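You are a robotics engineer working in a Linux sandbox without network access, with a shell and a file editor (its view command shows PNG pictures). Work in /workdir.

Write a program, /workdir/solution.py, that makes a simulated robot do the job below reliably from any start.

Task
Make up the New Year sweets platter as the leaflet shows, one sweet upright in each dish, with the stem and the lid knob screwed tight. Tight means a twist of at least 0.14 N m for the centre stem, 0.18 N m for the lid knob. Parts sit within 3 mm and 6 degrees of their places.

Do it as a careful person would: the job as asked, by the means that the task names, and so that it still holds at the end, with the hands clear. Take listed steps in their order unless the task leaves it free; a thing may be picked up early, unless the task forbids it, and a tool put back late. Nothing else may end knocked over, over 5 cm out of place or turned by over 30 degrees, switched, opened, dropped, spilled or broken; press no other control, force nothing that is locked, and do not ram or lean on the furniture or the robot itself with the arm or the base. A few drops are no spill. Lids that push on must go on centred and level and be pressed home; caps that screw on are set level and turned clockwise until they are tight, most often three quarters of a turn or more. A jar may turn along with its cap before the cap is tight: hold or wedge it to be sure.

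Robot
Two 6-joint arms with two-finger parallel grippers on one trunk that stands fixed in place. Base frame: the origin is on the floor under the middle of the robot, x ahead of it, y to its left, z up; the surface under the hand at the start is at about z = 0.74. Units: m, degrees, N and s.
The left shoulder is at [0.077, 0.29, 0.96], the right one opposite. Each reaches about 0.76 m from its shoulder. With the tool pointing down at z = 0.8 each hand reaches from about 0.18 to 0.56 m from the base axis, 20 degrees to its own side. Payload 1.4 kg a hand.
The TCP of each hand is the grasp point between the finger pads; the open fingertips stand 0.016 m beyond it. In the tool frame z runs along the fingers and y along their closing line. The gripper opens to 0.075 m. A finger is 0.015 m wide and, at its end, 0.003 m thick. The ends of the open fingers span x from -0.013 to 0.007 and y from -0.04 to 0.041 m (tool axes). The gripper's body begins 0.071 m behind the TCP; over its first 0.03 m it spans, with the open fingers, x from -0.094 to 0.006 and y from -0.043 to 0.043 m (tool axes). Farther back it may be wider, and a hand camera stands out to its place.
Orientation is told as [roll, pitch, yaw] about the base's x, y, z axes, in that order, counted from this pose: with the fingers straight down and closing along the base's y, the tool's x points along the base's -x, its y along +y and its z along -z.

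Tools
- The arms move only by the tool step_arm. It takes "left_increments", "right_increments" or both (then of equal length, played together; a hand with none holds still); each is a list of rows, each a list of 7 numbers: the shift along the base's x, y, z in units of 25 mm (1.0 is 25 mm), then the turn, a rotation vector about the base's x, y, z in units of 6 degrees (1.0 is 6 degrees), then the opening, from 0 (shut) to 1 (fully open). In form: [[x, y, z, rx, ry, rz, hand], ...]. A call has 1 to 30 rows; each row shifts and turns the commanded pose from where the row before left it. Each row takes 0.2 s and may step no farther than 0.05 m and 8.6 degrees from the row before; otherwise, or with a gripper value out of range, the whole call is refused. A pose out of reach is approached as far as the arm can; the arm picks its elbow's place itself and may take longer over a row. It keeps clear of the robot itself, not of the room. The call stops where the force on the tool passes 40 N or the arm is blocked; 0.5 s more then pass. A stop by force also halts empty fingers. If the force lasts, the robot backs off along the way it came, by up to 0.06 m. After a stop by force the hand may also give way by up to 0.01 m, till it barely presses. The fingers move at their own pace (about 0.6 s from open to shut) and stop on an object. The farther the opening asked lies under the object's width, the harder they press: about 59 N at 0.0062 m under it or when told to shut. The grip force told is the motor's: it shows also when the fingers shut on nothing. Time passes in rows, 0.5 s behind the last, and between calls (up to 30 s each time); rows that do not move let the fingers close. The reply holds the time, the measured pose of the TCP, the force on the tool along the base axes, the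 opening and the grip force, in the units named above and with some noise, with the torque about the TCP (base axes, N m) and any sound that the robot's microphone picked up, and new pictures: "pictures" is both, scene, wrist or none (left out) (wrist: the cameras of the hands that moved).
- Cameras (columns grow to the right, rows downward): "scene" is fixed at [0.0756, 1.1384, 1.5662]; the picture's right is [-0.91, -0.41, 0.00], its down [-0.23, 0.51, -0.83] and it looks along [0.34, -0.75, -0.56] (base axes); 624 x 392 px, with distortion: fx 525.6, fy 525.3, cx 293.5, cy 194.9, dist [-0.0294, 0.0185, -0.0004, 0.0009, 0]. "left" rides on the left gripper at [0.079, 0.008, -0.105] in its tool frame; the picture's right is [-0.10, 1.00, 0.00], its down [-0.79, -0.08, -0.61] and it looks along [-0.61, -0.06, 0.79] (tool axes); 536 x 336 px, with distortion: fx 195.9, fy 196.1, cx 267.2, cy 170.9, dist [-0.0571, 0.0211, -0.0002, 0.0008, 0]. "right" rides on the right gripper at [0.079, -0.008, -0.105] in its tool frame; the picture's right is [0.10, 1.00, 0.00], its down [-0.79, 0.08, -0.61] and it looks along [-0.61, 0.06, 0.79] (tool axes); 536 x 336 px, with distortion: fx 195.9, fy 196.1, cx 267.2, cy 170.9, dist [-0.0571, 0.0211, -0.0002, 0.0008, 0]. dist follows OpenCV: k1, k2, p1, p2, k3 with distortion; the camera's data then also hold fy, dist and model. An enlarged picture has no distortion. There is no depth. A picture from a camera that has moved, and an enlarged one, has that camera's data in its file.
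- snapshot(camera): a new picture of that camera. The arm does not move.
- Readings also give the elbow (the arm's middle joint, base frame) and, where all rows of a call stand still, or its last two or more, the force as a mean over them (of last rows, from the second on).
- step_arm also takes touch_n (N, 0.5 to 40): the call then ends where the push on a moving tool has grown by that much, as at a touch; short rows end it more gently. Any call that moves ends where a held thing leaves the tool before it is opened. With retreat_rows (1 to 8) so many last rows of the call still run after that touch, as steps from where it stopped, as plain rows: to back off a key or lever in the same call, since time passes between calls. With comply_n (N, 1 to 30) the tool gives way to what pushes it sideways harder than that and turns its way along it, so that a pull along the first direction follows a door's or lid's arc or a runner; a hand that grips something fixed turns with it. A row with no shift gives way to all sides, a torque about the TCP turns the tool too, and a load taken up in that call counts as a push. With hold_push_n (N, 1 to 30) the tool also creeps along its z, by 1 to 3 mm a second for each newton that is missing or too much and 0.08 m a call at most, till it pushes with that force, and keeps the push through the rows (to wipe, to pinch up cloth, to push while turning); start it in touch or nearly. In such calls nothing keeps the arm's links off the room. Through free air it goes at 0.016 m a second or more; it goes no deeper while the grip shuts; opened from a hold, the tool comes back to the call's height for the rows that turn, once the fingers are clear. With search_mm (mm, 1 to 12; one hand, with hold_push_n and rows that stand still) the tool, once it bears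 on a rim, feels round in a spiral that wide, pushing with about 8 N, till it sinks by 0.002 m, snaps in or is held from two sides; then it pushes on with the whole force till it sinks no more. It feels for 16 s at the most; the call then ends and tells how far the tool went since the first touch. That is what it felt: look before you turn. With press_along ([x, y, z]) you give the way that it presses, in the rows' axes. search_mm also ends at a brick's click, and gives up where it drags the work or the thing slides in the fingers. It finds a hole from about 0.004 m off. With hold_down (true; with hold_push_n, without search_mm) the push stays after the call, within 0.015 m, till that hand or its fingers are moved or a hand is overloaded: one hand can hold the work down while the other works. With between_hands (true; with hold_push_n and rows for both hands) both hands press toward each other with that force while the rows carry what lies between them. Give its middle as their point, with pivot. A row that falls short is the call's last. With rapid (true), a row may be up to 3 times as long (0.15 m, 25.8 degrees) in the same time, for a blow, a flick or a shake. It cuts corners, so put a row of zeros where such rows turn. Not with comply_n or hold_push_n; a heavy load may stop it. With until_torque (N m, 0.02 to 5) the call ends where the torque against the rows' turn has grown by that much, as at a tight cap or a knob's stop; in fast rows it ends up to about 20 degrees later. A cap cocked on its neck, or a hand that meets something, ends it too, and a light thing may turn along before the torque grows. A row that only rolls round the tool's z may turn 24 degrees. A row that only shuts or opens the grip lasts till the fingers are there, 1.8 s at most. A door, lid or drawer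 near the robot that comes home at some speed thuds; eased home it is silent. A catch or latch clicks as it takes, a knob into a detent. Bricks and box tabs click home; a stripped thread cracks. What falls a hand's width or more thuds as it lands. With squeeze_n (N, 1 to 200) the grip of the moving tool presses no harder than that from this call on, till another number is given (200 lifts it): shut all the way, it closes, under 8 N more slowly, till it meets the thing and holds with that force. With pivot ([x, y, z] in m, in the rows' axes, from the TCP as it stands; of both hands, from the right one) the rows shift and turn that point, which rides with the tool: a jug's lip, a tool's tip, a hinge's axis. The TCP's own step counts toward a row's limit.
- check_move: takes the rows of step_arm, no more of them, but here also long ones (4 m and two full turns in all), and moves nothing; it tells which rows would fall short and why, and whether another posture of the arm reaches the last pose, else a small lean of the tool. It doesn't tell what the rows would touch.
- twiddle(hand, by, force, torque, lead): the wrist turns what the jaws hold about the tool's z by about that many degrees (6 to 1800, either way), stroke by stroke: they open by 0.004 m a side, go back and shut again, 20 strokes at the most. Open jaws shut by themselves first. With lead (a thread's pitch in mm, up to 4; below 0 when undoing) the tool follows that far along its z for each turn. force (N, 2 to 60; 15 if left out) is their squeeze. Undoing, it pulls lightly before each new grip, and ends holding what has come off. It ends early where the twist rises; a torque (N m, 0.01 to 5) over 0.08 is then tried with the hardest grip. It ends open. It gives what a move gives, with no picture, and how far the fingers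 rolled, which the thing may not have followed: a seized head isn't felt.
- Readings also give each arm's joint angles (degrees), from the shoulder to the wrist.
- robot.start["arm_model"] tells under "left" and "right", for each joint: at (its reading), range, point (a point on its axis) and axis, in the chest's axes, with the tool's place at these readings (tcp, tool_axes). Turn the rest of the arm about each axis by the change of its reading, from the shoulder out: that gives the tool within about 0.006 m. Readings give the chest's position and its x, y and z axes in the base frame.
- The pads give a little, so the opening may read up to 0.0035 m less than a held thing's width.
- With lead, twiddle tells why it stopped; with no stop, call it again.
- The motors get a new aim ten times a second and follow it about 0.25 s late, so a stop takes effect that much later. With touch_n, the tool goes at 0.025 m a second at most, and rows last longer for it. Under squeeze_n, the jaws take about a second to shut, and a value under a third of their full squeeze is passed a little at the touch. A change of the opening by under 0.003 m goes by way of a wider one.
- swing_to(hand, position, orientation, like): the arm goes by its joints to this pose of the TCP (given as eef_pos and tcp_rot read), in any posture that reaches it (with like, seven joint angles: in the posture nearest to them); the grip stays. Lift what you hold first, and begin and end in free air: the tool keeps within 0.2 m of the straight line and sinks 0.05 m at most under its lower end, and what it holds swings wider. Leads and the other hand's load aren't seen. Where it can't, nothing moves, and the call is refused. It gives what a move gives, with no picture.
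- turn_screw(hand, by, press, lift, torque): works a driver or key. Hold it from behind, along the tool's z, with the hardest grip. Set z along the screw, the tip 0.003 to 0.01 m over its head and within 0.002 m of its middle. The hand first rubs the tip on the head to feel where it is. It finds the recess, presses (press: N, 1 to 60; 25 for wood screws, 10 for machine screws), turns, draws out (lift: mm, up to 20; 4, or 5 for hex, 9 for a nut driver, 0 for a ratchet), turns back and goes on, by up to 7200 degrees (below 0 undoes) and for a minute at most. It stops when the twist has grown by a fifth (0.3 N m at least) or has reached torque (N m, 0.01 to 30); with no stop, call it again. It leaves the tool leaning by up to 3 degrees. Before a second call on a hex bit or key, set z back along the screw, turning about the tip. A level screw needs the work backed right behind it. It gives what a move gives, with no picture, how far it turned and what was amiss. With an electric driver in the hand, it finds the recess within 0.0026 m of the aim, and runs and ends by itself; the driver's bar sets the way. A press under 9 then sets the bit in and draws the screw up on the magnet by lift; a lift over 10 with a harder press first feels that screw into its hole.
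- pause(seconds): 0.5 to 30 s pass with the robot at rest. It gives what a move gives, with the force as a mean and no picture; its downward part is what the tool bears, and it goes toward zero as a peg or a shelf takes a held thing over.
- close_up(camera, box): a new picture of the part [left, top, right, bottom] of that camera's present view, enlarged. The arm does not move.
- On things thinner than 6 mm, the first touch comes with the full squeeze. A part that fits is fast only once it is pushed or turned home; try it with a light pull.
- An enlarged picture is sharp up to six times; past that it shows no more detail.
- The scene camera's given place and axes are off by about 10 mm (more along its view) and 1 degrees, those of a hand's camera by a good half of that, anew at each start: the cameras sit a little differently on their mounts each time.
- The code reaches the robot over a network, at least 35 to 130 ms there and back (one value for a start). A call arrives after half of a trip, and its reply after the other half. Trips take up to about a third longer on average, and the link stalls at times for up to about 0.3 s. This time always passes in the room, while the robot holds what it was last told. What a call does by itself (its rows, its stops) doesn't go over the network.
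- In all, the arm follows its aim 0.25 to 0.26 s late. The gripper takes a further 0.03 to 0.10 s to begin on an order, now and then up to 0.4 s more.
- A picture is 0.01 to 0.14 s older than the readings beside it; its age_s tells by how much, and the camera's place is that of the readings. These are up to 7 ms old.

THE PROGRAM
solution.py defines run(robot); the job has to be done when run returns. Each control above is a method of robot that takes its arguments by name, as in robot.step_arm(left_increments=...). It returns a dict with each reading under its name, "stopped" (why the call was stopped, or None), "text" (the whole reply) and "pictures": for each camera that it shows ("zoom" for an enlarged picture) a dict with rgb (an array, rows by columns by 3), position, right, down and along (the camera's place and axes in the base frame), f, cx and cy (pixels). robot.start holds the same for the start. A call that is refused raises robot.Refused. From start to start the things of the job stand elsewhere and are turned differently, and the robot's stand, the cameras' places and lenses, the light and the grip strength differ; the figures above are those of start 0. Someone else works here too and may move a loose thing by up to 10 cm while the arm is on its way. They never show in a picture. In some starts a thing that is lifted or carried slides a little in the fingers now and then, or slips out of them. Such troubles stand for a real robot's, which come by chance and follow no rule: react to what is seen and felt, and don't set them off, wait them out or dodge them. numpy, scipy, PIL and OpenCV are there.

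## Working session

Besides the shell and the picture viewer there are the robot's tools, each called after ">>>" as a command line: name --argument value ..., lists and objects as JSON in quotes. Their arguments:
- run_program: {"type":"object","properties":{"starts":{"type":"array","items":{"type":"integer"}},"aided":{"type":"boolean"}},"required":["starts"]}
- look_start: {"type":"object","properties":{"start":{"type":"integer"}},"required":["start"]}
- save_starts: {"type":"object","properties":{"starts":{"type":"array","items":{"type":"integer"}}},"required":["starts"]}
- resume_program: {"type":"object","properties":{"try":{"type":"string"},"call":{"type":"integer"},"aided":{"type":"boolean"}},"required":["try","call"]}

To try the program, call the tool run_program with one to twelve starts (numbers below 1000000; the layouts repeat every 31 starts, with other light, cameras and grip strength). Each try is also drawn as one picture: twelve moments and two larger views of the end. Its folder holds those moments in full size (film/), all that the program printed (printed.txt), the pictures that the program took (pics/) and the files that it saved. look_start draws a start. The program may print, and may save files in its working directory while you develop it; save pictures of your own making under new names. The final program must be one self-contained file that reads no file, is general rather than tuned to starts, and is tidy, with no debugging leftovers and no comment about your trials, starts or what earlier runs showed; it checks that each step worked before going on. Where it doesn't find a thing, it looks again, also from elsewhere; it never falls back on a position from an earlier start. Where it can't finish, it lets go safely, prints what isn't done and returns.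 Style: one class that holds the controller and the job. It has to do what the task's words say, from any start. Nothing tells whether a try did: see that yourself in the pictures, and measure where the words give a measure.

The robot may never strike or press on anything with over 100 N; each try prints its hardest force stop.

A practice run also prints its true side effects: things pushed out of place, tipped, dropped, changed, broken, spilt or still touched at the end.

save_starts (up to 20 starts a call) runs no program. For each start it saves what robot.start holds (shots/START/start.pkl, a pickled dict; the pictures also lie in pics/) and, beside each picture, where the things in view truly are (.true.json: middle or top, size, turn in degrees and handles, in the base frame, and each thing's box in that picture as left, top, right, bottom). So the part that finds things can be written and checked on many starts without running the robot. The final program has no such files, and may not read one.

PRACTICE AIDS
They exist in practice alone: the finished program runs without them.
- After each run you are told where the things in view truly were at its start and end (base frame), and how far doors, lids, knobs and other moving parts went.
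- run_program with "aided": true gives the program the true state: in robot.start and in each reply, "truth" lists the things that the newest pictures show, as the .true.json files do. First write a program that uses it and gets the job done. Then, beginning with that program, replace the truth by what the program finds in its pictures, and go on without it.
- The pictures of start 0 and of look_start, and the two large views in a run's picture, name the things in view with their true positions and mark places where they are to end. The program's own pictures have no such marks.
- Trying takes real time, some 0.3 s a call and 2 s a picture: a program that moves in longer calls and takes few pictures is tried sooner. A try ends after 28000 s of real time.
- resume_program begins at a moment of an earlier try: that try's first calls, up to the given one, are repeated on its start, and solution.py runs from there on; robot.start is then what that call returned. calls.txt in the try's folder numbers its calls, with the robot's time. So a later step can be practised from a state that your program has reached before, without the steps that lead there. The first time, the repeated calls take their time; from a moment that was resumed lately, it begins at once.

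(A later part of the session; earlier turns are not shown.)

```bash
cd /workdir && cat dev/report.py && sed -n 1,200p dev/spy.py && cat dev/load.py
```

```text
"""report.py NNN: mishaps, stops and verdict of each try; tmp/v.png overlays first and last film frames (leaflet check)."""
import sys,glob,re,cv2,numpy as np
ims=[]
for d in sorted(glob.glob(f'/workdir/runs/{sys.argv[1]}_start*'),key=lambda d:int(d.split('start')[-1])):
    try: L=open(d+'/out.txt').read().split('\n')
    except OSError: L=open(d+'/printed.txt').read().split('\n');L=['0 0 PRINT '+l for l in L if l]
    print('==',d.split('/')[-1],'carries',sum(' carry ' in l for l in L),L[-2] if len(L)>1 else '')
    for l in L:
        if re.search('PRINT|VERDICT|!!|Error',l) and 'torque grew' not in l: print('  ',re.sub(' +',' ',l).replace('PRINT ','').replace('Trying again: ','').replace('; the commanded pose is now the measured one','')[:230])
    F=sorted(glob.glob(d+'/film/*.png'));a,b=cv2.imread(F[0]),cv2.imread(F[-1]);im=cv2.resize(cv2.addWeighted(a,.4,b,.6,0)[20:330,80:480],None,fx=.9,fy=.9);cv2.putText(im,d.split('start')[-1],(5,20),0,.7,(0,255,255),2);ims.append(im)
ims+=[ims[0]*0]*(-len(ims)%4);cv2.imwrite('/workdir/tmp/v.png',np.vstack([np.hstack(ims[k:k+4]) for k in range(0,len(ims),4)]))


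# ================================================================ DEV HOOKS
import pickle, sys, time, traceback, functools
np.set_printoptions(linewidth=200, suppress=True, precision=4)
KIND={'round platter':('platter',90),'cream petal dish':('cream',90),'green petal dish':('green',90),'jelly cup':('jelly',0),'chocolate ingot':('ingot',0),'platter lid':('lid',0),'centre stem':('stem',0),'lid knob':('knob',0)}
class Spy:
    def __init__(s,robot):
        s.robot=robot;s.start=robot.start;s.Refused=robot.Refused;s.log=[];s.last=robot.start;s.truth=robot.start.get('truth',[]);s.n=0
    def __getattr__(s,name):
        def call(**k):
            s.n+=1
            r=getattr(s.robot,name)(**k)
            s.log.append((name,k,{a:({c:{d:e for d,e in p.items() if d!='rgb'} for c,p in b.items()} if a=='pictures' else b) for a,b in r.items()}))
            if 'left_eef_pos' in r: s.last=r
            if r.get('truth') and r.get('pictures'): s.truth=r['truth']
            if r.get('stopped'): say('   !! stop:',r['stopped'][:150])
            for l in r.get('text','').split('\n'):
                if 'heard' in l or 'out of reach' in l: say('   !!',l[:200])
            return r
        return call
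DEV=SimpleNamespace(spy=None,out=sys.stdout,depth=0,job=None)
def say(*a): print(f'{DEV.spy.n:4d} {DEV.spy.last["time"]:6.1f}',' '*DEV.depth,*a,file=DEV.out,flush=True)
def truth_of(kind,T):
    c=[t for t in DEV.spy.truth if KIND.get(t['name'],(0,))[0]==kind]
    if not c or T is None: return 'no truth'
    t=min(c,key=lambda t:np.hypot(*(np.array(t['centre'][:2])-T[:2,3])))
    mid=apply(T,[0,0,dict(stem=.034,lid=.025,jelly=.016,ingot=.0155).get(kind,.013)]);f=KINDS[kind].folds
    return 'err mm %s z %.1f yaw %.1f tilt est %.1f true %s'%(((mid[:2]-t['centre'][:2])*1e3).round(1),(T[2,3]-t['foot_top_z'][0])*1e3,0 if f==24 else wrapped(heading(T)/DEG-t['yaw']-KIND[t['name']][1],360/f),lean_of(T)/DEG,t['tilt'])
def fT(T): return 'None' if T is None else '[%.1f %.1f %.1f y%.0f]'%(T[0,3]*1e3,T[1,3]*1e3,(T[2,3]-TABLE)*1e3,heading(T)/DEG)
def hook_(name,before=None,after=None):
    f=getattr(Job,name)
    @functools.wraps(f)
    def g(self,*a,**k):
        if before: say(name,before(self,*a,**k))
        DEV.depth+=1
        try: r=f(self,*a,**k)
        finally: DEV.depth-=1
        if after: say(name,'->',after(self,r,*a,**k))
        return r
    setattr(Job,name,g)
def ft(arm): r=DEV.spy.last;return 'F %s M %s w %.4f'%(r[arm.side+'_ft_force'],r[arm.side+'_ft_torque'],arm.width)
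def fmove(m): return f'{m.arm.side} {m.thing.kind}#{m.thing.number} {fT(m.source)} to {fT(m.goal)} {"seat" if m.seat else "spot"} strain {m.strain:.2f} tilt {m.grasp.tilt/DEG:.0f} lean {lean_of(m.source)/DEG:.0f}>{lean_of(m.goal)/DEG:.0f} at {(m.grasp.tool[:2,3]*1e3).round()}'
def all_things(j):
    DEV.spy.truth=getattr(DEV,'all',DEV.spy.start.get('truth',[]))
    return ''.join(f'\n      {t.kind}#{t.number} {"LOST" if t.lost else fT(t.T)} {truth_of(t.kind,t.T)}' for t in j.things)+''.join(f'\n      {a.side} {(a.errors[:6]/DEG).round(1)} {(a.errors[6:9]*1e3).round(1)} {(a.errors[9:12]/DEG).round(2)} {(a.errors[12:15]*1e3).round(1)} {(a.errors[15:]/DEG).round(2)}' for a in j.arms.values())
hook_('make_out',after=lambda j,r,v:all_things(j))
hook_('check_fingers',after=lambda j,r,a:f'{a.side} {(a.errors[6:9]*1e3).round(1)} {(a.errors[9:12]/DEG).round(2)}')
hook_('carry',before=lambda j,m:fmove(m))
hook_('drag',before=lambda j,g:fT(j.platter.T)+' to '+fT(g),after=lambda j,r,g:fT(j.platter.T)+truth_of('platter',j.platter.T))
hook_('hook',before=lambda j,t:fT(t.T))
hook_('recover',before=lambda j:'')
hook_('screw_down',before=lambda j,t:t.kind)
hook_('pick',after=lambda j,r,m:ft(m.arm))
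hook_('measure',after=None)
hook_('leads',after=lambda j,r,v,t:f'{t.kind} {[(p*1e3).round().tolist() for p in r]}')
hook_('examine',after=lambda j,r,t,p:f'{t.kind} lost={t.lost} {fT(t.T)} {truth_of(t.kind,t.T)}')
hook_('set_upright',before=lambda j,t:f'{t.kind} lean {lean_of(t.T)/DEG:.0f}')
_att=attitude
def attitude(*a):
    T,m=_att(*a);say('attitude',a[2],'views',len(a[0]),'match %.2f'%m,fT(T),truth_of(a[2],T));return T,m
hook_('look_after',after=lambda j,r,v,t:f'{t.kind} {fT(t.T)} {truth_of(t.kind,t.T)}')
_ch=Job.check_hold
def ch_(j,a):
    h=a.held;_ch(j,a);T=j.tool(a);say('check_hold',f'change {(step_between(T@h,T@a.held)/np.repeat([1e-3,DEG],3)).round(1)} {truth_of(a.thing.kind,T@a.held)}')
Job.check_hold=ch_
_trim=Job.trim
def trim_(j,arm,point,goal,within,joint,others=PLUNGERS):
    def m(): return np.linalg.norm((apply(j.tool(arm,j.solved(arm,arm.q,point,goal,others) if others else None),point)-goal))*1e3
    n=DEV.spy.n;b=m();_trim(j,arm,point,goal,within,joint,others)
    if DEV.spy.n>n: say('trim',joint,'%.1f -> %.1f'%(b,m()),DEV.spy.n-n,'calls')
Job.trim=trim_
def rel(a,p,g): return (rz(-bearing(a.side,pose(g)))@(p-g)*1e3).round(1)
hook_('plunge',after=lambda j,r,a,p,g:f'miss {rel(a,r,g)} at z {(r[2]-TABLE)*1e3:.1f} '+ft(a))
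_land=Job.land
def land_(j,arm,point,goal,depth):
    fo=j.follow;rec=[]
    def f2(a,path):
        q=j.solved(a,a.q,point,goal,[1]);rec.append(rel(a,apply(j.tool(a,q),point),goal));return fo(a,path)
    j.follow=f2;DEV.depth+=1
    try: r=_land(j,arm,point,goal,depth)
    finally: del j.follow;DEV.depth-=1
    say('land','aimed',rec[-1],'sank %.1f of %.1f'%(r*1e3,depth*1e3),'end',rel(arm,apply(j.tool(arm),point),goal),'q6 %.0f'%(arm.q[5]/DEG),ft(arm));return r
Job.land=land_
hook_('descend',after=lambda j,r,a,T,t:f'miss {rel(a,apply(j.tool(a),PAD),apply(T,PAD))}')
hook_('check_seat',after=lambda j,r,a,t,s,p:f'{t.kind} {((t.seated[:3,3]-p[:3,3])*1e3).round(1)}')
hook_('tighten',after=lambda j,r,a,*x:f'{bool(r)} q6 {a.q[5]/DEG:.1f} '+ft(a))
hook_('clasp',after=lambda j,r,a,*x:f'q6 {a.q[5]/DEG:.1f} z {(j.tool(a)[2,3]-TABLE)*1e3:.1f} '+ft(a))
class Cap(BaseException): pass
DEV.mishaps=0;DEV.states={};DEV.max_mishaps=9;DEV.max_time=3200
_rec=Job.recover
def rec_(j):
    DEV.mishaps+=1
    if DEV.mishaps>DEV.max_mishaps: raise Cap()
    _rec(j)
Job.recover=rec_
def checkpoint(name):
    f=getattr(Job,name)
    def g(j,*a):
        if DEV.spy.last['time']>DEV.max_time: raise Cap()
        S={k:v for k,v in vars(j).items() if k not in('robot','room')};S['room_z']=zlib.compress(j.room.tobytes())
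        DEV.states[DEV.spy.n]=(name,a,pickle.dumps(S));say('==',name,*a);return f(j,*a)
    setattr(Job,name,g)
import zlib,base64
checkpoint('advance');checkpoint('draw_platter')
def restored(state):
    name,a,S=state;S=pickle.loads(S);j=Job.__new__(Job);j.room=np.frombuffer(zlib.decompress(S.pop('room_z')),np.float32).reshape(MAP_SIZE).copy();vars(j).update(S);j.robot=DEV.spy
    for arm in j.arms.values():
        for m in [arm.move] if arm.move else []: m.grasp=min(GRASPS[m.thing.kind],key=lambda g:np.abs(g.tool-m.grasp.tool).sum())
    j.survey=lambda:True
    if name=='advance': j.draw_platter=lambda:True
    return j
ZOK=dict(cream=.758,green=.758,jelly=.766,ingot=.765,stem=.786,lid=.782,knob=.821)
def verdict(truth):
    T={}
    for t in truth:
        if t['name'] in KIND: T.setdefault(KIND[t['name']][0],[]).append(t)
    if 'platter' not in T: return 'no platter'
    p=T['platter'][0];P=standing(p['centre'][:2],wrapped((p['yaw']+90)*DEG,2*np.pi/3));out=[];bad=0
    for s in seats():
        G=P@s.T;t=min(T.get(s.kind,[dict(centre=[9,9,9],yaw=0,tilt=0)]),key=lambda t:np.hypot(*(t['centre'][:2]-G[:2,3])))
        d=np.hypot(*(t['centre'][:2]-G[:2,3]))*1e3;z=(t['centre'][2]-ZOK[s.kind])*1e3;f=KINDS[s.kind].folds
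        y=0 if f==24 else wrapped(t['yaw']+KIND[t['name']][1]-heading(G)/DEG,360/f) if 'name' in t else 0
        b=d>3 or abs(z)>1.5 or abs(y)>6 or t['tilt']>3;bad+=b;out.append(f'{s.kind[:2]} {d:.1f}'+(f' BAD z{z:.0f} y{y:.0f} t{t["tilt"]}' if b else ''))
    return f'VERDICT {bad} bad: '+', '.join(out)
def run(robot):
    DEV.spy=Spy(robot);DEV.out=open('out.txt','w');t0=time.process_time()
    globals()['print']=lambda *a,**k:(__import__('builtins').print(*a,**k),'file' in k or say('PRINT',*a))
    try:
        DEV.job=restored(pickle.loads(zlib.decompress(base64.b64decode(STATE)))) if 'STATE' in globals() else Job(DEV.spy)
        (globals().get('experiment') or Job.work)(DEV.job)
    except Cap: print('CAPPED')
    except BaseException:
        traceback.print_exc(file=DEV.out);raise
    finally:
        if 'truth' in robot.start: say(verdict(DEV.spy.snapshot(camera='scene')['truth']))
        say('end; cpu',round(time.process_time()-t0))
        pickle.dump(dict(start={k:v for k,v in robot.start.items()},log=DEV.spy.log,states=DEV.states),open('log.pkl','wb'));DEV.out.close()
import os,sys,glob,json,pickle,time
sys.path.insert(0,'/workdir/dev')
for f in sorted(glob.glob('/workdir/src/[a-e]_*.py')):
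    exec(compile(open(f).read(),f,'exec'),globals())
np.set_printoptions(linewidth=200,suppress=True,precision=4)
```

```bash
cd /workdir && mkdir -p old/final1 && cp solution.py old/final1/
```

```text
(no output)
```

>>> run_program --starts '[20,21,22,23,24,25,26,27,28,29,30,144]' --aided false

```text
start 20: the program ran to its end; ended at 2062 s after 1104 calls; force stops 0; side effects: none; picture: runs/026_start20/film.png
truly, at the start (base frame, m): round platter middle [0.556, 0.172, 0.752], turned -87.0 degrees; cream petal dish middle [0.404, 0.374, 0.752], turned -172.0 degrees; jelly cup middle [0.37, 0.213, 0.756], turned -114.0 degrees; green petal dish middle [0.411, 0.545, 0.752], turned 108.0 degrees; chocolate ingot middle [0.386, 0.148, 0.755], turned -179.0 degrees; cream petal dish middle [0.544, 0.398, 0.752], turned 103.0 degrees; jelly cup middle [0.323, 0.078, 0.756], turned -5.0 degrees; green petal dish middle [0.563, 0.63, 0.752], turned -171.0 degrees; chocolate ingot middle [0.518, -0.028, 0.755], turned -161.0 degrees; cream petal dish middle [0.655, 0.375, 0.752], turned 90.0 degrees; jelly cup middle [0.384, -0.134, 0.756], turned 158.0 degrees; green petal dish middle [0.728, 0.566, 0.752], turned -22.0 degrees; chocolate ingot middle [0.394, -0.271, 0.755], turned -156.0 degrees; platter lid middle [0.621, -0.263, 0.766], turned 163.0 degrees; centre stem middle [0.663, 0.013, 0.774], turned -5.0 degrees; lid knob middle [0.389, 0.052, 0.753], turned 55.0 degrees
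truly, at the end (base frame, m): round platter middle [0.411, 0.034, 0.752], turned -91.0 degrees; cream petal dish middle [0.478, 0.032, 0.758], turned -92.0 degrees; jelly cup middle [0.483, 0.032, 0.766], turned -52.0 degrees; green petal dish middle [0.446, 0.091, 0.758], turned -32.0 degrees; chocolate ingot middle [0.448, 0.095, 0.765], turned 147.0 degrees; cream petal dish middle [0.378, 0.092, 0.758], turned 29.0 degrees; jelly cup middle [0.377, 0.097, 0.766], turned 151.0 degrees; green petal dish middle [0.344, 0.036, 0.758], turned 89.0 degrees; chocolate ingot middle [0.445, -0.029, 0.765], turned -154.0 degrees; cream petal dish middle [0.375, -0.023, 0.758], turned 148.0 degrees; jelly cup middle [0.374, -0.027, 0.766], turned 107.0 degrees; green petal dish middle [0.442, -0.025, 0.758], turned -152.0 degrees; chocolate ingot middle [0.34, 0.035, 0.765], turned -91.0 degrees; platter lid middle [0.411, 0.034, 0.782], turned 146.0 degrees; centre stem middle [0.411, 0.034, 0.786], turned -12.0 degrees; lid knob middle [0.411, 0.034, 0.821], turned -12.0 degrees
Trying again: the jelly cup doesn't sit in its place.
Trying again: the chocolate ingot is not where it was.
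Trying again: the chocolate ingot doesn't sit in its place.
Trying again: the chocolate ingot doesn't sit in its place.
The platter is made up.

start 21: the program ran to its end; ended at 1779 s after 911 calls; force stops 0; side effects: none; picture: runs/026_start21/film.png
truly, at the start (base frame, m): round platter middle [0.505, -0.09, 0.752], turned -90.0 degrees; cream petal dish middle [0.354, 0.166, 0.752], turned -159.0 degrees; jelly cup middle [0.312, -0.049, 0.756], turned -63.0 degrees; green petal dish middle [0.343, 0.307, 0.752], turned -28.0 degrees; chocolate ingot middle [0.33, -0.131, 0.755], turned -31.0 degrees; cream petal dish middle [0.502, 0.133, 0.752], turned 89.0 degrees; jelly cup middle [0.58, -0.259, 0.756], turned 88.0 degrees; green petal dish middle [0.51, 0.276, 0.752], turned -120.0 degrees; chocolate ingot middle [0.324, -0.555, 0.755], turned 46.0 degrees; cream petal dish middle [0.605, 0.125, 0.752], turned 90.0 degrees; jelly cup middle [0.372, -0.402, 0.756], turned -93.0 degrees; green petal dish middle [0.692, 0.247, 0.752], turned -9.0 degrees; chocolate ingot middle [0.34, -0.201, 0.755], turned -16.0 degrees; platter lid middle [0.62, -0.504, 0.766], turned 147.0 degrees; centre stem middle [0.42, -0.332, 0.774], turned 157.0 degrees; lid knob middle [0.478, -0.299, 0.753], turned -44.0 degrees
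truly, at the end (base frame, m): round platter middle [0.406, -0.028, 0.752], turned -89.0 degrees; cream petal dish middle [0.472, -0.028, 0.758], turned -89.0 degrees; jelly cup middle [0.369, 0.033, 0.766], turned -65.0 degrees; green petal dish middle [0.438, 0.03, 0.758], turned -30.0 degrees; chocolate ingot middle [0.441, 0.034, 0.765], turned -28.0 degrees; cream petal dish middle [0.371, 0.03, 0.758], turned 31.0 degrees; jelly cup middle [0.371, -0.092, 0.766], turned 58.0 degrees; green petal dish middle [0.339, -0.029, 0.758], turned 91.0 degrees; chocolate ingot middle [0.442, -0.091, 0.765], turned -150.0 degrees; cream petal dish middle [0.373, -0.086, 0.758], turned 151.0 degrees; jelly cup middle [0.477, -0.027, 0.766], turned 12.0 degrees; green petal dish middle [0.439, -0.085, 0.758], turned -149.0 degrees; chocolate ingot middle [0.334, -0.03, 0.765], turned 91.0 degrees; platter lid middle [0.405, -0.029, 0.782], turned -152.0 degrees; centre stem middle [0.406, -0.028, 0.786], turned 125.0 degrees; lid knob middle [0.406, -0.028, 0.821], turned 48.0 degrees
Trying again: the green dish has been moved.
The platter is made up.

start 22: the program ran to its end; ended at 1653 s after 867 calls; force stops 0; side effects: none; picture: runs/026_start22/film.png
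truly, at the start (base frame, m): round platter middle [0.506, 0.056, 0.752], turned -88.0 degrees; cream petal dish middle [0.366, 0.274, 0.752], turned 13.0 degrees; jelly cup middle [0.322, 0.148, 0.756], turned -32.0 degrees; green petal dish middle [0.348, 0.458, 0.752], turned 71.0 degrees; chocolate ingot middle [0.335, 0.062, 0.755], turned 151.0 degrees; cream petal dish middle [0.494, 0.264, 0.752], turned 88.0 degrees; jelly cup middle [0.41, -0.111, 0.756], turned -173.0 degrees; green petal dish middle [0.481, 0.419, 0.752], turned -81.0 degrees; chocolate ingot middle [0.325, -0.014, 0.755], turned 156.0 degrees; cream petal dish middle [0.602, 0.29, 0.752], turned 90.0 degrees; jelly cup middle [0.336, -0.174, 0.756], turned -104.0 degrees; green petal dish middle [0.609, 0.453, 0.752], turned -107.0 degrees; chocolate ingot middle [0.341, -0.363, 0.755], turned -154.0 degrees; platter lid middle [0.638, -0.347, 0.766], turned -37.0 degrees; centre stem middle [0.472, -0.138, 0.774], turned -89.0 degrees; lid knob middle [0.439, -0.336, 0.753], turned 89.0 degrees
truly, at the end (base frame, m): round platter middle [0.411, 0.048, 0.752], turned -87.0 degrees; cream petal dish middle [0.477, 0.052, 0.758], turned -87.0 degrees; jelly cup middle [0.482, 0.052, 0.766], turned 106.0 degrees; green petal dish middle [0.44, 0.108, 0.758], turned -27.0 degrees; chocolate ingot middle [0.45, -0.011, 0.765], turned -150.0 degrees; cream petal dish middle [0.373, 0.104, 0.758], turned 32.0 degrees; jelly cup middle [0.37, 0.108, 0.766], turned -93.0 degrees; green petal dish middle [0.343, 0.046, 0.758], turned 93.0 degrees; chocolate ingot middle [0.443, 0.112, 0.765], turned 154.0 degrees; cream petal dish middle [0.379, -0.011, 0.758], turned 153.0 degrees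; jelly cup middle [0.377, -0.015, 0.766], turned -165.0 degrees; green petal dish middle [0.447, -0.008, 0.758], turned -147.0 degrees; chocolate ingot middle [0.338, 0.044, 0.765], turned -87.0 degrees; platter lid middle [0.41, 0.047, 0.782], turned 118.0 degrees; centre stem middle [0.411, 0.048, 0.786], turned 0.0 degrees; lid knob middle [0.411, 0.048, 0.821], turned 180.0 degrees
The platter is made up.

start 23: the program ran to its end; ended at 1893 s after 1027 calls; force stops 0; side effects: none; picture: runs/026_start23/film.png
truly, at the start (base frame, m): round platter middle [0.605, 0.0, 0.752], turned -91.0 degrees; cream petal dish middle [0.471, 0.225, 0.752], turned 90.0 degrees; jelly cup middle [0.382, 0.255, 0.756], turned 175.0 degrees; green petal dish middle [0.445, 0.384, 0.752], turned -32.0 degrees; chocolate ingot middle [0.437, 0.064, 0.755], turned 36.0 degrees; cream petal dish middle [0.584, 0.212, 0.752], turned 72.0 degrees; jelly cup middle [0.426, -0.06, 0.756], turned -72.0 degrees; green petal dish middle [0.582, 0.397, 0.752], turned -178.0 degrees; chocolate ingot middle [0.403, -0.388, 0.755], turned 97.0 degrees; cream petal dish middle [0.705, 0.225, 0.752], turned 90.0 degrees; jelly cup middle [0.404, -0.289, 0.756], turned -11.0 degrees; green petal dish middle [0.757, 0.36, 0.752], turned 19.0 degrees; chocolate ingot middle [0.392, -0.477, 0.755], turned -61.0 degrees; platter lid middle [0.585, -0.416, 0.766], turned -170.0 degrees; centre stem middle [0.593, -0.154, 0.774], turned -127.0 degrees; lid knob middle [0.526, -0.211, 0.753], turned -105.0 degrees
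truly, at the end (base frame, m): round platter middle [0.456, 0.032, 0.752], turned -95.0 degrees; cream petal dish middle [0.427, 0.093, 0.758], turned 26.0 degrees; jelly cup middle [0.425, 0.097, 0.766], turned -143.0 degrees; green petal dish middle [0.494, 0.087, 0.758], turned -35.0 degrees; chocolate ingot middle [0.385, 0.038, 0.765], turned 87.0 degrees; cream petal dish middle [0.418, -0.022, 0.758], turned 146.0 degrees; jelly cup middle [0.527, 0.026, 0.766], turned -4.0 degrees; green petal dish middle [0.39, 0.039, 0.758], turned 85.0 degrees; chocolate ingot middle [0.497, 0.091, 0.765], turned 147.0 degrees; cream petal dish middle [0.523, 0.026, 0.758], turned -95.0 degrees; jelly cup middle [0.414, -0.027, 0.766], turned -46.0 degrees; green petal dish middle [0.484, -0.027, 0.758], turned -155.0 degrees; chocolate ingot middle [0.487, -0.034, 0.765], turned 25.0 degrees; platter lid middle [0.455, 0.031, 0.782], turned -86.0 degrees; centre stem middle [0.456, 0.032, 0.786], turned -43.0 degrees; lid knob middle [0.456, 0.032, 0.821], turned -69.0 degrees
Trying again: stopped in row 10 (left hand): the held thing left the tool; the commanded pose is now the measured one.
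The platter is made up.

start 24: the program ran to its end; ended at 1982 s after 1015 calls; force stops 0; side effects: none; picture: runs/026_start24/film.png
truly, at the start (base frame, m): round platter middle [0.448, 0.166, 0.752], turned -92.0 degrees; cream petal dish middle [0.334, 0.397, 0.752], turned -86.0 degrees; jelly cup middle [0.247, 0.242, 0.756], turned 166.0 degrees; green petal dish middle [0.303, 0.576, 0.752], turned 43.0 degrees; chocolate ingot middle [0.278, 0.046, 0.755], turned -52.0 degrees; cream petal dish middle [0.451, 0.4, 0.752], turned 96.0 degrees; jelly cup middle [0.288, -0.11, 0.756], turned 32.0 degrees; green petal dish middle [0.467, 0.575, 0.752], turned -145.0 degrees; chocolate ingot middle [0.249, 0.333, 0.755], turned 74.0 degrees; cream petal dish middle [0.555, 0.375, 0.752], turned 90.0 degrees; jelly cup middle [0.457, -0.005, 0.756], turned -105.0 degrees; green petal dish middle [0.635, 0.52, 0.752], turned -37.0 degrees; chocolate ingot middle [0.366, -0.025, 0.755], turned 155.0 degrees; platter lid middle [0.474, -0.198, 0.766], turned 2.0 degrees; centre stem middle [0.55, 0.003, 0.774], turned 2.0 degrees; lid knob middle [0.306, -0.267, 0.753], turned 174.0 degrees
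truly, at the end (base frame, m): round platter middle [0.404, 0.056, 0.752], turned -91.0 degrees; cream petal dish middle [0.368, -0.001, 0.758], turned 149.0 degrees; jelly cup middle [0.369, 0.12, 0.766], turned -74.0 degrees; green petal dish middle [0.438, 0.114, 0.758], turned -31.0 degrees; chocolate ingot middle [0.331, 0.059, 0.765], turned 90.0 degrees; cream petal dish middle [0.471, 0.056, 0.758], turned -91.0 degrees; jelly cup middle [0.475, 0.054, 0.766], turned 28.0 degrees; green petal dish middle [0.337, 0.058, 0.758], turned 90.0 degrees; chocolate ingot middle [0.442, 0.117, 0.765], turned -34.0 degrees; cream petal dish middle [0.37, 0.114, 0.758], turned 29.0 degrees; jelly cup middle [0.365, -0.006, 0.766], turned 133.0 degrees; green petal dish middle [0.436, -0.003, 0.758], turned -151.0 degrees; chocolate ingot middle [0.438, -0.007, 0.765], turned -152.0 degrees; platter lid middle [0.404, 0.057, 0.782], turned 80.0 degrees; centre stem middle [0.404, 0.056, 0.786], turned 121.0 degrees; lid knob middle [0.404, 0.056, 0.821], turned -128.0 degrees
Trying again: the chocolate ingot doesn't sit in its place.
The platter is made up.

start 25: the program ran to its end; ended at 2253 s after 1180 calls; force stops 0; side effects: none; picture: runs/026_start25/film.png
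truly, at the start (base frame, m): round platter middle [0.547, -0.034, 0.752], turned -90.0 degrees; cream petal dish middle [0.418, 0.181, 0.752], turned 66.0 degrees; jelly cup middle [0.37, 0.063, 0.756], turned -85.0 degrees; green petal dish middle [0.438, 0.376, 0.752], turned -90.0 degrees; chocolate ingot middle [0.373, -0.026, 0.755], turned 124.0 degrees; cream petal dish middle [0.542, 0.207, 0.752], turned 84.0 degrees; jelly cup middle [0.365, -0.111, 0.756], turned -125.0 degrees; green petal dish middle [0.555, 0.339, 0.752], turned 79.0 degrees; chocolate ingot middle [0.576, -0.21, 0.755], turned -53.0 degrees; cream petal dish middle [0.649, 0.17, 0.752], turned 90.0 degrees; jelly cup middle [0.418, -0.317, 0.756], turned -62.0 degrees; green petal dish middle [0.779, 0.322, 0.752], turned 52.0 degrees; chocolate ingot middle [0.421, -0.414, 0.755], turned -68.0 degrees; platter lid middle [0.648, -0.465, 0.766], turned 99.0 degrees; centre stem middle [0.592, -0.28, 0.774], turned -65.0 degrees; lid knob middle [0.478, -0.214, 0.753], turned -87.0 degrees
truly, at the end (base frame, m): round platter middle [0.439, 0.005, 0.752], turned -95.0 degrees; cream petal dish middle [0.411, 0.065, 0.758], turned 25.0 degrees; jelly cup middle [0.408, 0.071, 0.766], turned -92.0 degrees; green petal dish middle [0.372, 0.011, 0.758], turned 86.0 degrees; chocolate ingot middle [0.471, -0.059, 0.765], turned 26.0 degrees; cream petal dish middle [0.4, -0.049, 0.758], turned 145.0 degrees; jelly cup middle [0.398, -0.055, 0.766], turned -68.0 degrees; green petal dish middle [0.476, 0.061, 0.758], turned -35.0 degrees; chocolate ingot middle [0.48, 0.065, 0.765], turned -34.0 degrees; cream petal dish middle [0.506, 0.0, 0.758], turned -95.0 degrees; jelly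 cup middle [0.512, -0.002, 0.766], turned -22.0 degrees; green petal dish middle [0.467, -0.056, 0.758], turned -154.0 degrees; chocolate ingot middle [0.368, 0.011, 0.765], turned 86.0 degrees; platter lid middle [0.438, 0.005, 0.782], turned 164.0 degrees; centre stem middle [0.439, 0.005, 0.786], turned 35.0 degrees; lid knob middle [0.439, 0.005, 0.821], turned -144.0 degrees
Trying again: the jelly cup is not where it was.
Trying again: the platter is not where it was.
Trying again: the green dish has been moved.
Trying again: the green dish has been moved.
Trying again: the platter is not where it was.
Trying again: the green dish has been moved.
Trying again: the jelly cup doesn't sit in its place.
The platter is made up.

start 26: the program ran to its end; ended at 3534 s after 2244 calls; force stops 0; side effects: none; picture: runs/026_start26/film.png
truly, at the start (base frame, m): round platter middle [0.554, -0.025, 0.752], turned -88.0 degrees; cream petal dish middle [0.4, 0.201, 0.752], turned 26.0 degrees; jelly cup middle [0.381, 0.038, 0.756], turned -129.0 degrees; green petal dish middle [0.411, 0.4, 0.752], turned -92.0 degrees; chocolate ingot middle [0.363, -0.056, 0.755], turned -68.0 degrees; cream petal dish middle [0.55, 0.191, 0.752], turned 96.0 degrees; jelly cup middle [0.377, -0.272, 0.756], turned -14.0 degrees; green petal dish middle [0.526, 0.315, 0.752], turned -90.0 degrees; chocolate ingot middle [0.563, -0.209, 0.755], turned 108.0 degrees; cream petal dish middle [0.655, 0.175, 0.752], turned 90.0 degrees; jelly cup middle [0.654, -0.194, 0.756], turned 146.0 degrees; green petal dish middle [0.688, 0.301, 0.752], turned -1.0 degrees; chocolate ingot middle [0.417, -0.412, 0.755], turned 157.0 degrees; platter lid middle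 [0.61, -0.465, 0.766], turned 108.0 degrees; centre stem middle [0.413, -0.198, 0.774], turned 48.0 degrees; lid knob middle [0.502, -0.26, 0.753], turned -107.0 degrees
truly, at the end (base frame, m): round platter middle [0.439, 0.019, 0.752], turned -92.0 degrees; cream petal dish middle [0.506, 0.019, 0.758], turned -92.0 degrees; jelly cup middle [0.387, -0.139, 0.756], turned -84.0 degrees; green petal dish middle [0.473, 0.074, 0.758], turned -32.0 degrees; chocolate ingot middle [0.475, -0.183, 0.755], turned 178.0 degrees; cream petal dish middle [0.407, 0.078, 0.758], turned 28.0 degrees; jelly cup middle [0.377, -0.272, 0.756], turned -14.0 degrees; green petal dish middle [0.371, 0.023, 0.758], turned 88.0 degrees; chocolate ingot middle [0.563, -0.209, 0.755], turned 108.0 degrees; cream petal dish middle [0.42, -0.045, 0.765], turned 162.0 degrees; jelly cup middle [0.654, -0.194, 0.756], turned 146.0 degrees; green petal dish middle [0.494, 0.05, 0.782], turned -128.0 degrees; chocolate ingot middle [0.417, -0.412, 0.755], turned 157.0 degrees; platter lid middle [0.61, -0.465, 0.766], turned 108.0 degrees; centre stem middle [0.439, 0.019, 0.786], turned 136.0 degrees; lid knob middle [0.502, -0.26, 0.753], turned -107.0 degrees
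Trying again: the cream dish is not where it was.
Trying again: stopped in row 16 (left hand): the held thing left the tool; the commanded pose is now the measured one.
Trying again: the green dish doesn't go in.
Trying again: the green dish doesn't go in.
Trying again: the green dish doesn't go in.
Trying again: the green dish doesn't go in.
Trying again: the green dish doesn't go in.
Trying again: the green dish doesn't go in.
Trying again: the green dish doesn't go in.
Trying again: the green dish doesn't go in.
Trying again: the green dish doesn't go in.
Trying again: the green dish doesn't go in.
Giving up: too many tries failed.
Not done: green dish, jelly cup, jelly cup, jelly cup, chocolate ingot, chocolate ingot, chocolate ingot, lid, lid knob.

start 27: the program ran to its end; ended at 1665 s after 881 calls; force stops 0; side effects: none; picture: runs/026_start27/film.png
truly, at the start (base frame, m): round platter middle [0.455, -0.04, 0.752], turned -90.0 degrees; cream petal dish middle [0.33, 0.191, 0.752], turned 99.0 degrees; jelly cup middle [0.28, 0.045, 0.756], turned -106.0 degrees; green petal dish middle [0.306, 0.433, 0.752], turned 17.0 degrees; chocolate ingot middle [0.265, -0.111, 0.755], turned 59.0 degrees; cream petal dish middle [0.443, 0.167, 0.752], turned 92.0 degrees; jelly cup middle [0.406, -0.209, 0.756], turned -91.0 degrees; green petal dish middle [0.429, 0.352, 0.752], turned 88.0 degrees; chocolate ingot middle [0.295, -0.209, 0.755], turned -108.0 degrees; cream petal dish middle [0.555, 0.175, 0.752], turned 90.0 degrees; jelly cup middle [0.299, -0.276, 0.756], turned 179.0 degrees; green petal dish middle [0.553, 0.382, 0.752], turned 55.0 degrees; chocolate ingot middle [0.268, -0.352, 0.755], turned -95.0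 degrees; platter lid middle [0.477, -0.39, 0.766], turned -92.0 degrees; centre stem middle [0.525, -0.216, 0.774], turned 144.0 degrees; lid knob middle [0.293, -0.545, 0.753], turned -130.0 degrees
truly, at the end (base frame, m): round platter middle [0.427, -0.018, 0.752], turned -92.0 degrees; cream petal dish middle [0.395, 0.041, 0.758], turned 28.0 degrees; jelly cup middle [0.394, 0.045, 0.766], turned -30.0 degrees; green petal dish middle [0.458, -0.077, 0.758], turned -152.0 degrees; chocolate ingot middle [0.466, 0.042, 0.765], turned 150.0 degrees; cream petal dish middle [0.39, -0.074, 0.758], turned 148.0 degrees; jelly cup middle [0.499, -0.021, 0.766], turned -20.0 degrees; green petal dish middle [0.361, -0.014, 0.758], turned 88.0 degrees; chocolate ingot middle [0.356, -0.016, 0.765], turned -92.0 degrees; cream petal dish middle [0.495, -0.02, 0.758], turned -93.0 degrees; jelly cup middle [0.388, -0.078, 0.766], turned 116.0 degrees; green petal dish middle [0.463, 0.039, 0.758], turned -33.0 degrees; chocolate ingot middle [0.461, -0.081, 0.765], turned 29.0 degrees; platter lid middle [0.428, -0.017, 0.782], turned 25.0 degrees; centre stem middle [0.427, -0.018, 0.786], turned 94.0 degrees; lid knob middle [0.427, -0.018, 0.821], turned 1.0 degrees
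Trying again: the cream dish is not where it was.
The platter is made up.

start 28: the program ran to its end; ended at 1769 s after 920 calls; force stops 0; side effects: none; picture: runs/026_start28/film.png
truly, at the start (base frame, m): round platter middle [0.502, -0.007, 0.752], turned -87.0 degrees; cream petal dish middle [0.368, 0.213, 0.752], turned -115.0 degrees; jelly cup middle [0.304, 0.091, 0.756], turned -92.0 degrees; green petal dish middle [0.42, 0.519, 0.752], turned -99.0 degrees; chocolate ingot middle [0.325, 0.01, 0.755], turned -167.0 degrees; cream petal dish middle [0.494, 0.197, 0.752], turned 94.0 degrees; jelly cup middle [0.331, -0.067, 0.756], turned -15.0 degrees; green petal dish middle [0.415, 0.364, 0.752], turned -113.0 degrees; chocolate ingot middle [0.309, -0.192, 0.755], turned -81.0 degrees; cream petal dish middle [0.605, 0.225, 0.752], turned 90.0 degrees; jelly cup middle [0.345, -0.405, 0.756], turned -113.0 degrees; green petal dish middle [0.71, 0.363, 0.752], turned -77.0 degrees; chocolate ingot middle [0.351, -0.299, 0.755], turned 60.0 degrees; platter lid middle [0.537, -0.344, 0.766], turned -88.0 degrees; centre stem middle [0.458, -0.172, 0.774], turned -68.0 degrees; lid knob middle [0.301, -0.513, 0.753], turned 119.0 degrees
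truly, at the end (base frame, m): round platter middle [0.421, 0.02, 0.752], turned -90.0 degrees; cream petal dish middle [0.487, 0.019, 0.758], turned -91.0 degrees; jelly cup middle [0.385, 0.083, 0.766], turned 57.0 degrees; green petal dish middle [0.354, 0.022, 0.758], turned 90.0 degrees; chocolate ingot middle [0.458, -0.041, 0.765], turned -152.0 degrees; cream petal dish middle [0.388, 0.078, 0.758], turned 30.0 degrees; jelly cup middle [0.493, 0.019, 0.766], turned 30.0 degrees; green petal dish middle [0.455, 0.077, 0.758], turned -30.0 degrees; chocolate ingot middle [0.459, 0.081, 0.765], turned 150.0 degrees; cream petal dish middle [0.387, -0.037, 0.758], turned 150.0 degrees; jelly cup middle [0.385, -0.043, 0.766], turned -129.0 degrees; green petal dish middle [0.455, -0.038, 0.758], turned -150.0 degrees; chocolate ingot middle [0.35, 0.023, 0.765], turned 91.0 degrees; platter lid middle [0.421, 0.02, 0.782], turned 18.0 degrees; centre stem middle [0.421, 0.02, 0.786], turned 27.0 degrees; lid knob middle [0.421, 0.02, 0.821], turned -108.0 degrees
Trying again: the chocolate ingot doesn't sit in its place.
The platter is made up.

start 29: the program ran to its end; ended at 2315 s after 1299 calls; force stops 0; side effects: none; picture: runs/026_start29/film.png
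truly, at the start (base frame, m): round platter middle [0.555, 0.06, 0.752], turned -90.0 degrees; cream petal dish middle [0.394, 0.243, 0.752], turned -179.0 degrees; jelly cup middle [0.365, 0.099, 0.756], turned -112.0 degrees; green petal dish middle [0.434, 0.443, 0.752], turned -24.0 degrees; chocolate ingot middle [0.523, -0.099, 0.755], turned 23.0 degrees; cream petal dish middle [0.536, 0.254, 0.752], turned 169.0 degrees; jelly cup middle [0.371, 0.002, 0.756], turned -101.0 degrees; green petal dish middle [0.594, 0.509, 0.752], turned -177.0 degrees; chocolate ingot middle [0.352, -0.189, 0.755], turned -87.0 degrees; cream petal dish middle [0.655, 0.275, 0.752], turned 90.0 degrees; jelly cup middle [0.614, -0.124, 0.756], turned 30.0 degrees; green petal dish middle [0.757, 0.483, 0.752], turned 88.0 degrees; chocolate ingot middle [0.382, -0.31, 0.755], turned -34.0 degrees; platter lid middle [0.612, -0.37, 0.766], turned 75.0 degrees; centre stem middle [0.506, -0.16, 0.774], turned 136.0 degrees; lid knob middle [0.404, -0.424, 0.753], turned 0.0 degrees
truly, at the end (base frame, m): round platter middle [0.424, 0.045, 0.752], turned -85.0 degrees; cream petal dish middle [0.491, 0.049, 0.758], turned -86.0 degrees; jelly cup middle [0.496, 0.051, 0.766], turned -121.0 degrees; green petal dish middle [0.452, 0.104, 0.758], turned -25.0 degrees; chocolate ingot middle [0.352, 0.038, 0.765], turned 97.0 degrees; cream petal dish middle [0.384, 0.099, 0.758], turned 35.0 degrees; jelly cup middle [0.382, 0.102, 0.766], turned -61.0 degrees; green petal dish middle [0.356, 0.039, 0.758], turned 95.0 degrees; chocolate ingot middle [0.465, -0.014, 0.765], turned -147.0 degrees; cream petal dish middle [0.394, -0.016, 0.758], turned 155.0 degrees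; jelly cup middle [0.393, -0.02, 0.766], turned -69.0 degrees; green petal dish middle [0.462, -0.011, 0.758], turned -144.0 degrees; chocolate ingot middle [0.452, 0.109, 0.765], turned -24.0 degrees; platter lid middle [0.423, 0.044, 0.782], turned -171.0 degrees; centre stem middle [0.424, 0.045, 0.786], turned -130.0 degrees; lid knob middle [0.424, 0.045, 0.821], turned 119.0 degrees
Trying again: the green dish doesn't sit in its place.
Trying again: the jelly cup doesn't sit in its place.
Trying again: the chocolate ingot doesn't sit in its place.
Trying again: the chocolate ingot doesn't sit in its place.
Trying again: the chocolate ingot has been moved.
Trying again: the chocolate ingot doesn't sit in its place.
Trying again: the chocolate ingot doesn't sit in its place.
The platter is made up.

start 30: the program ran to its end; ended at 1656 s after 870 calls; force stops 0; side effects: none; picture: runs/026_start30/film.png
truly, at the start (base frame, m): round platter middle [0.489, 0.072, 0.752], turned -86.0 degrees; cream petal dish middle [0.358, 0.283, 0.752], turned 90.0 degrees; jelly cup middle [0.306, 0.17, 0.756], turned 148.0 degrees; green petal dish middle [0.344, 0.46, 0.752], turned -81.0 degrees; chocolate ingot middle [0.397, -0.134, 0.755], turned -120.0 degrees; cream petal dish middle [0.462, 0.309, 0.752], turned 94.0 degrees; jelly cup middle [0.554, -0.115, 0.756], turned -10.0 degrees; green petal dish middle [0.496, 0.443, 0.752], turned -175.0 degrees; chocolate ingot middle [0.327, -0.386, 0.755], turned 46.0 degrees; cream petal dish middle [0.578, 0.295, 0.752], turned 104.0 degrees; jelly cup middle [0.414, -0.282, 0.756], turned -177.0 degrees; green petal dish middle [0.708, 0.381, 0.752], turned -74.0 degrees; chocolate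 ingot middle [0.307, -0.108, 0.755], turned 1.0 degrees; platter lid middle [0.634, -0.356, 0.766], turned -161.0 degrees; centre stem middle [0.521, -0.173, 0.774], turned -77.0 degrees; lid knob middle [0.32, -0.308, 0.753], turned -149.0 degrees
truly, at the end (base frame, m): round platter middle [0.422, 0.031, 0.752], turned -90.0 degrees; cream petal dish middle [0.49, 0.031, 0.758], turned -91.0 degrees; jelly cup middle [0.495, 0.029, 0.766], turned 99.0 degrees; green petal dish middle [0.455, 0.089, 0.758], turned -30.0 degrees; chocolate ingot middle [0.35, 0.029, 0.765], turned -90.0 degrees; cream petal dish middle [0.388, 0.089, 0.758], turned 30.0 degrees; jelly cup middle [0.386, -0.032, 0.766], turned -55.0 degrees; green petal dish middle [0.355, 0.032, 0.758], turned 90.0 degrees; chocolate ingot middle [0.459, -0.032, 0.765], turned 30.0 degrees; cream petal dish middle [0.388, -0.027, 0.758], turned 150.0 degrees; jelly cup middle [0.385, 0.093, 0.766], turned -161.0 degrees; green petal dish middle [0.455, -0.026, 0.758], turned -150.0 degrees; chocolate ingot middle [0.459, 0.092, 0.765], turned -31.0 degrees; platter lid middle [0.422, 0.03, 0.782], turned -117.0 degrees; centre stem middle [0.422, 0.031, 0.786], turned 16.0 degrees; lid knob middle [0.422, 0.031, 0.821], turned -71.0 degrees
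Trying again: the chocolate ingot doesn't sit in its place.
The platter is made up.

start 144: the program ran to its end; ended at 2375 s after 1315 calls; force stops 0; side effects: none; picture: runs/026_start144/film.png
truly, at the start (base frame, m): round platter middle [0.556, 0.172, 0.752], turned -87.0 degrees; cream petal dish middle [0.404, 0.374, 0.752], turned -172.0 degrees; jelly cup middle [0.37, 0.213, 0.756], turned -114.0 degrees; green petal dish middle [0.411, 0.545, 0.752], turned 108.0 degrees; chocolate ingot middle [0.386, 0.148, 0.755], turned -179.0 degrees; cream petal dish middle [0.544, 0.398, 0.752], turned 103.0 degrees; jelly cup middle [0.323, 0.078, 0.756], turned -5.0 degrees; green petal dish middle [0.563, 0.63, 0.752], turned -171.0 degrees; chocolate ingot middle [0.518, -0.028, 0.755], turned -161.0 degrees; cream petal dish middle [0.655, 0.375, 0.752], turned 90.0 degrees; jelly cup middle [0.384, -0.134, 0.756], turned 158.0 degrees; green petal dish middle [0.728, 0.566, 0.752], turned -22.0 degrees; chocolate ingot middle [0.394, -0.271, 0.755], turned -156.0 degrees; platter lid middle [0.621, -0.263, 0.766], turned 163.0 degrees; centre stem middle [0.663, 0.013, 0.774], turned -5.0 degrees; lid knob middle [0.389, 0.052, 0.753], turned 55.0 degrees
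truly, at the end (base frame, m): round platter middle [0.42, 0.037, 0.752], turned -91.0 degrees; cream petal dish middle [0.387, 0.095, 0.758], turned 29.0 degrees; jelly cup middle [0.492, 0.035, 0.766], turned -51.0 degrees; green petal dish middle [0.454, 0.094, 0.758], turned -32.0 degrees; chocolate ingot middle [0.458, 0.097, 0.765], turned 152.0 degrees; cream petal dish middle [0.487, 0.035, 0.758], turned -91.0 degrees; jelly cup middle [0.385, 0.101, 0.766], turned 129.0 degrees; green petal dish middle [0.353, 0.039, 0.758], turned 89.0 degrees; chocolate ingot middle [0.456, -0.027, 0.765], turned -150.0 degrees; cream petal dish middle [0.385, -0.02, 0.758], turned 148.0 degrees; jelly cup middle [0.382, -0.026, 0.766], turned 100.0 degrees; green petal dish middle [0.452, -0.021, 0.758], turned -151.0 degrees; chocolate ingot middle [0.348, 0.039, 0.765], turned -93.0 degrees; platter lid middle [0.419, 0.037, 0.782], turned -94.0 degrees; centre stem middle [0.42, 0.037, 0.786], turned 115.0 degrees; lid knob middle [0.42, 0.037, 0.821], turned 113.0 degrees
Trying again: the cream dish doesn't go in.
Trying again: the cream dish doesn't sit in its place.
Trying again: the chocolate ingot is not where it was.
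Trying again: the chocolate ingot doesn't sit in its place.
Trying again: the chocolate ingot doesn't sit in its place.
Trying again: the chocolate ingot doesn't sit in its place.
Trying again: the chocolate ingot doesn't sit in its place.
Trying again: the lid knob doesn't sit in its place.
The platter is made up.
```

```bash
cd /workdir; ls runs/026_start26 runs/026_start26/film; ls runs/026_start26/pics | wc -l; head -c 1500 runs/026_start26/calls.txt; cat runs/026_start20/printed.txt | head; ls runs/026_start20
```

```text
runs/026_start26:
calls.txt
film
film.png
pics
printed.txt
solution.py

runs/026_start26/film:
00_0s.png
01_76s.png
02_166s.png
03_328s.png
04_624s.png
05_951s.png
06_1171s.png
07_1600s.png
08_2183s.png
09_2828s.png
10_3135s.png
11_3534s.png
1062
1 0.8 s swing_to
2 1.6 s swing_to
3 4.6 s step_arm
4 5.4 s swing_to
5 7.5 s step_arm
6 7.5 s close_up
7 7.7 s snapshot
8 8.5 s swing_to
9 12.2 s step_arm
10 12.3 s snapshot
11 13.1 s swing_to
12 17.2 s step_arm
13 17.3 s snapshot
14 18.1 s swing_to
15 21.3 s step_arm
16 21.4 s snapshot
17 22.2 s swing_to
18 25.3 s step_arm
19 25.4 s snapshot
20 26.2 s swing_to
21 29.5 s step_arm
22 29.5 s close_up
23 29.7 s snapshot
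24 30.5 s swing_to
25 35.6 s step_arm
26 35.7 s snapshot
27 36.5 s swing_to
28 39.8 s step_arm
29 39.9 s snapshot
30 42.5 s step_arm
31 43.4 s swing_to
32 47.3 s step_arm
33 47.3 s close_up
34 47.5 s snapshot
35 48.3 s swing_to
36 52.0 s step_arm
37 52.1 s snapshot
38 53.0 s swing_to
39 57.1 s step_arm
40 57.1 s snapshot
41 58.0 s swing_to
42 61.2 s step_arm
43 61.3 s snapshot
44 62.1 s swing_to
45 65.2 s step_arm
46 65.3 s snapshot
47 66.1 s swing_to
48 69.5 s step_arm
49 69.5 s close_up
50 69.8 s snapshot
51 70.6 s swing_to
52 75.7 s step_arm
53 75.8 s snapshot
54 76.6 s swing_to
55 80.1 s step_arm
56 80.2 s snapshot
57 111.0 s swing_to
58 115.5 s step_arm
59 115.6 s snapshot
60 117.4 s step_arm
61 119.0 s step_arm
62 123.1 s step_arm
63 123.9 s step_arm
64 127.0 s step_arm
65 129.6 s step_arm
66 130.4 s swing_to
67 133.7 s step_arm
68 133.8 s close_up
69 135.5 s step_arm
70 138.7 s step_arm
71 139.5 s step_arm
72 140.7 s step_arm
73 144.7 s step_arm
74 146.3 s swing_to
75 148.8 s step_arm
76 148.8 s snapshot
77 150.6 s step_arm
78 154.7 s step_arm
79 155.4 s stTrying again: the jelly cup doesn't sit in its place.
Trying again: the chocolate ingot is not where it was.
Trying again: the chocolate ingot doesn't sit in its place.
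Trying again: the chocolate ingot doesn't sit in its place.
The platter is made up.
calls.txt
film
film.png
pics
printed.txt
solution.py
```

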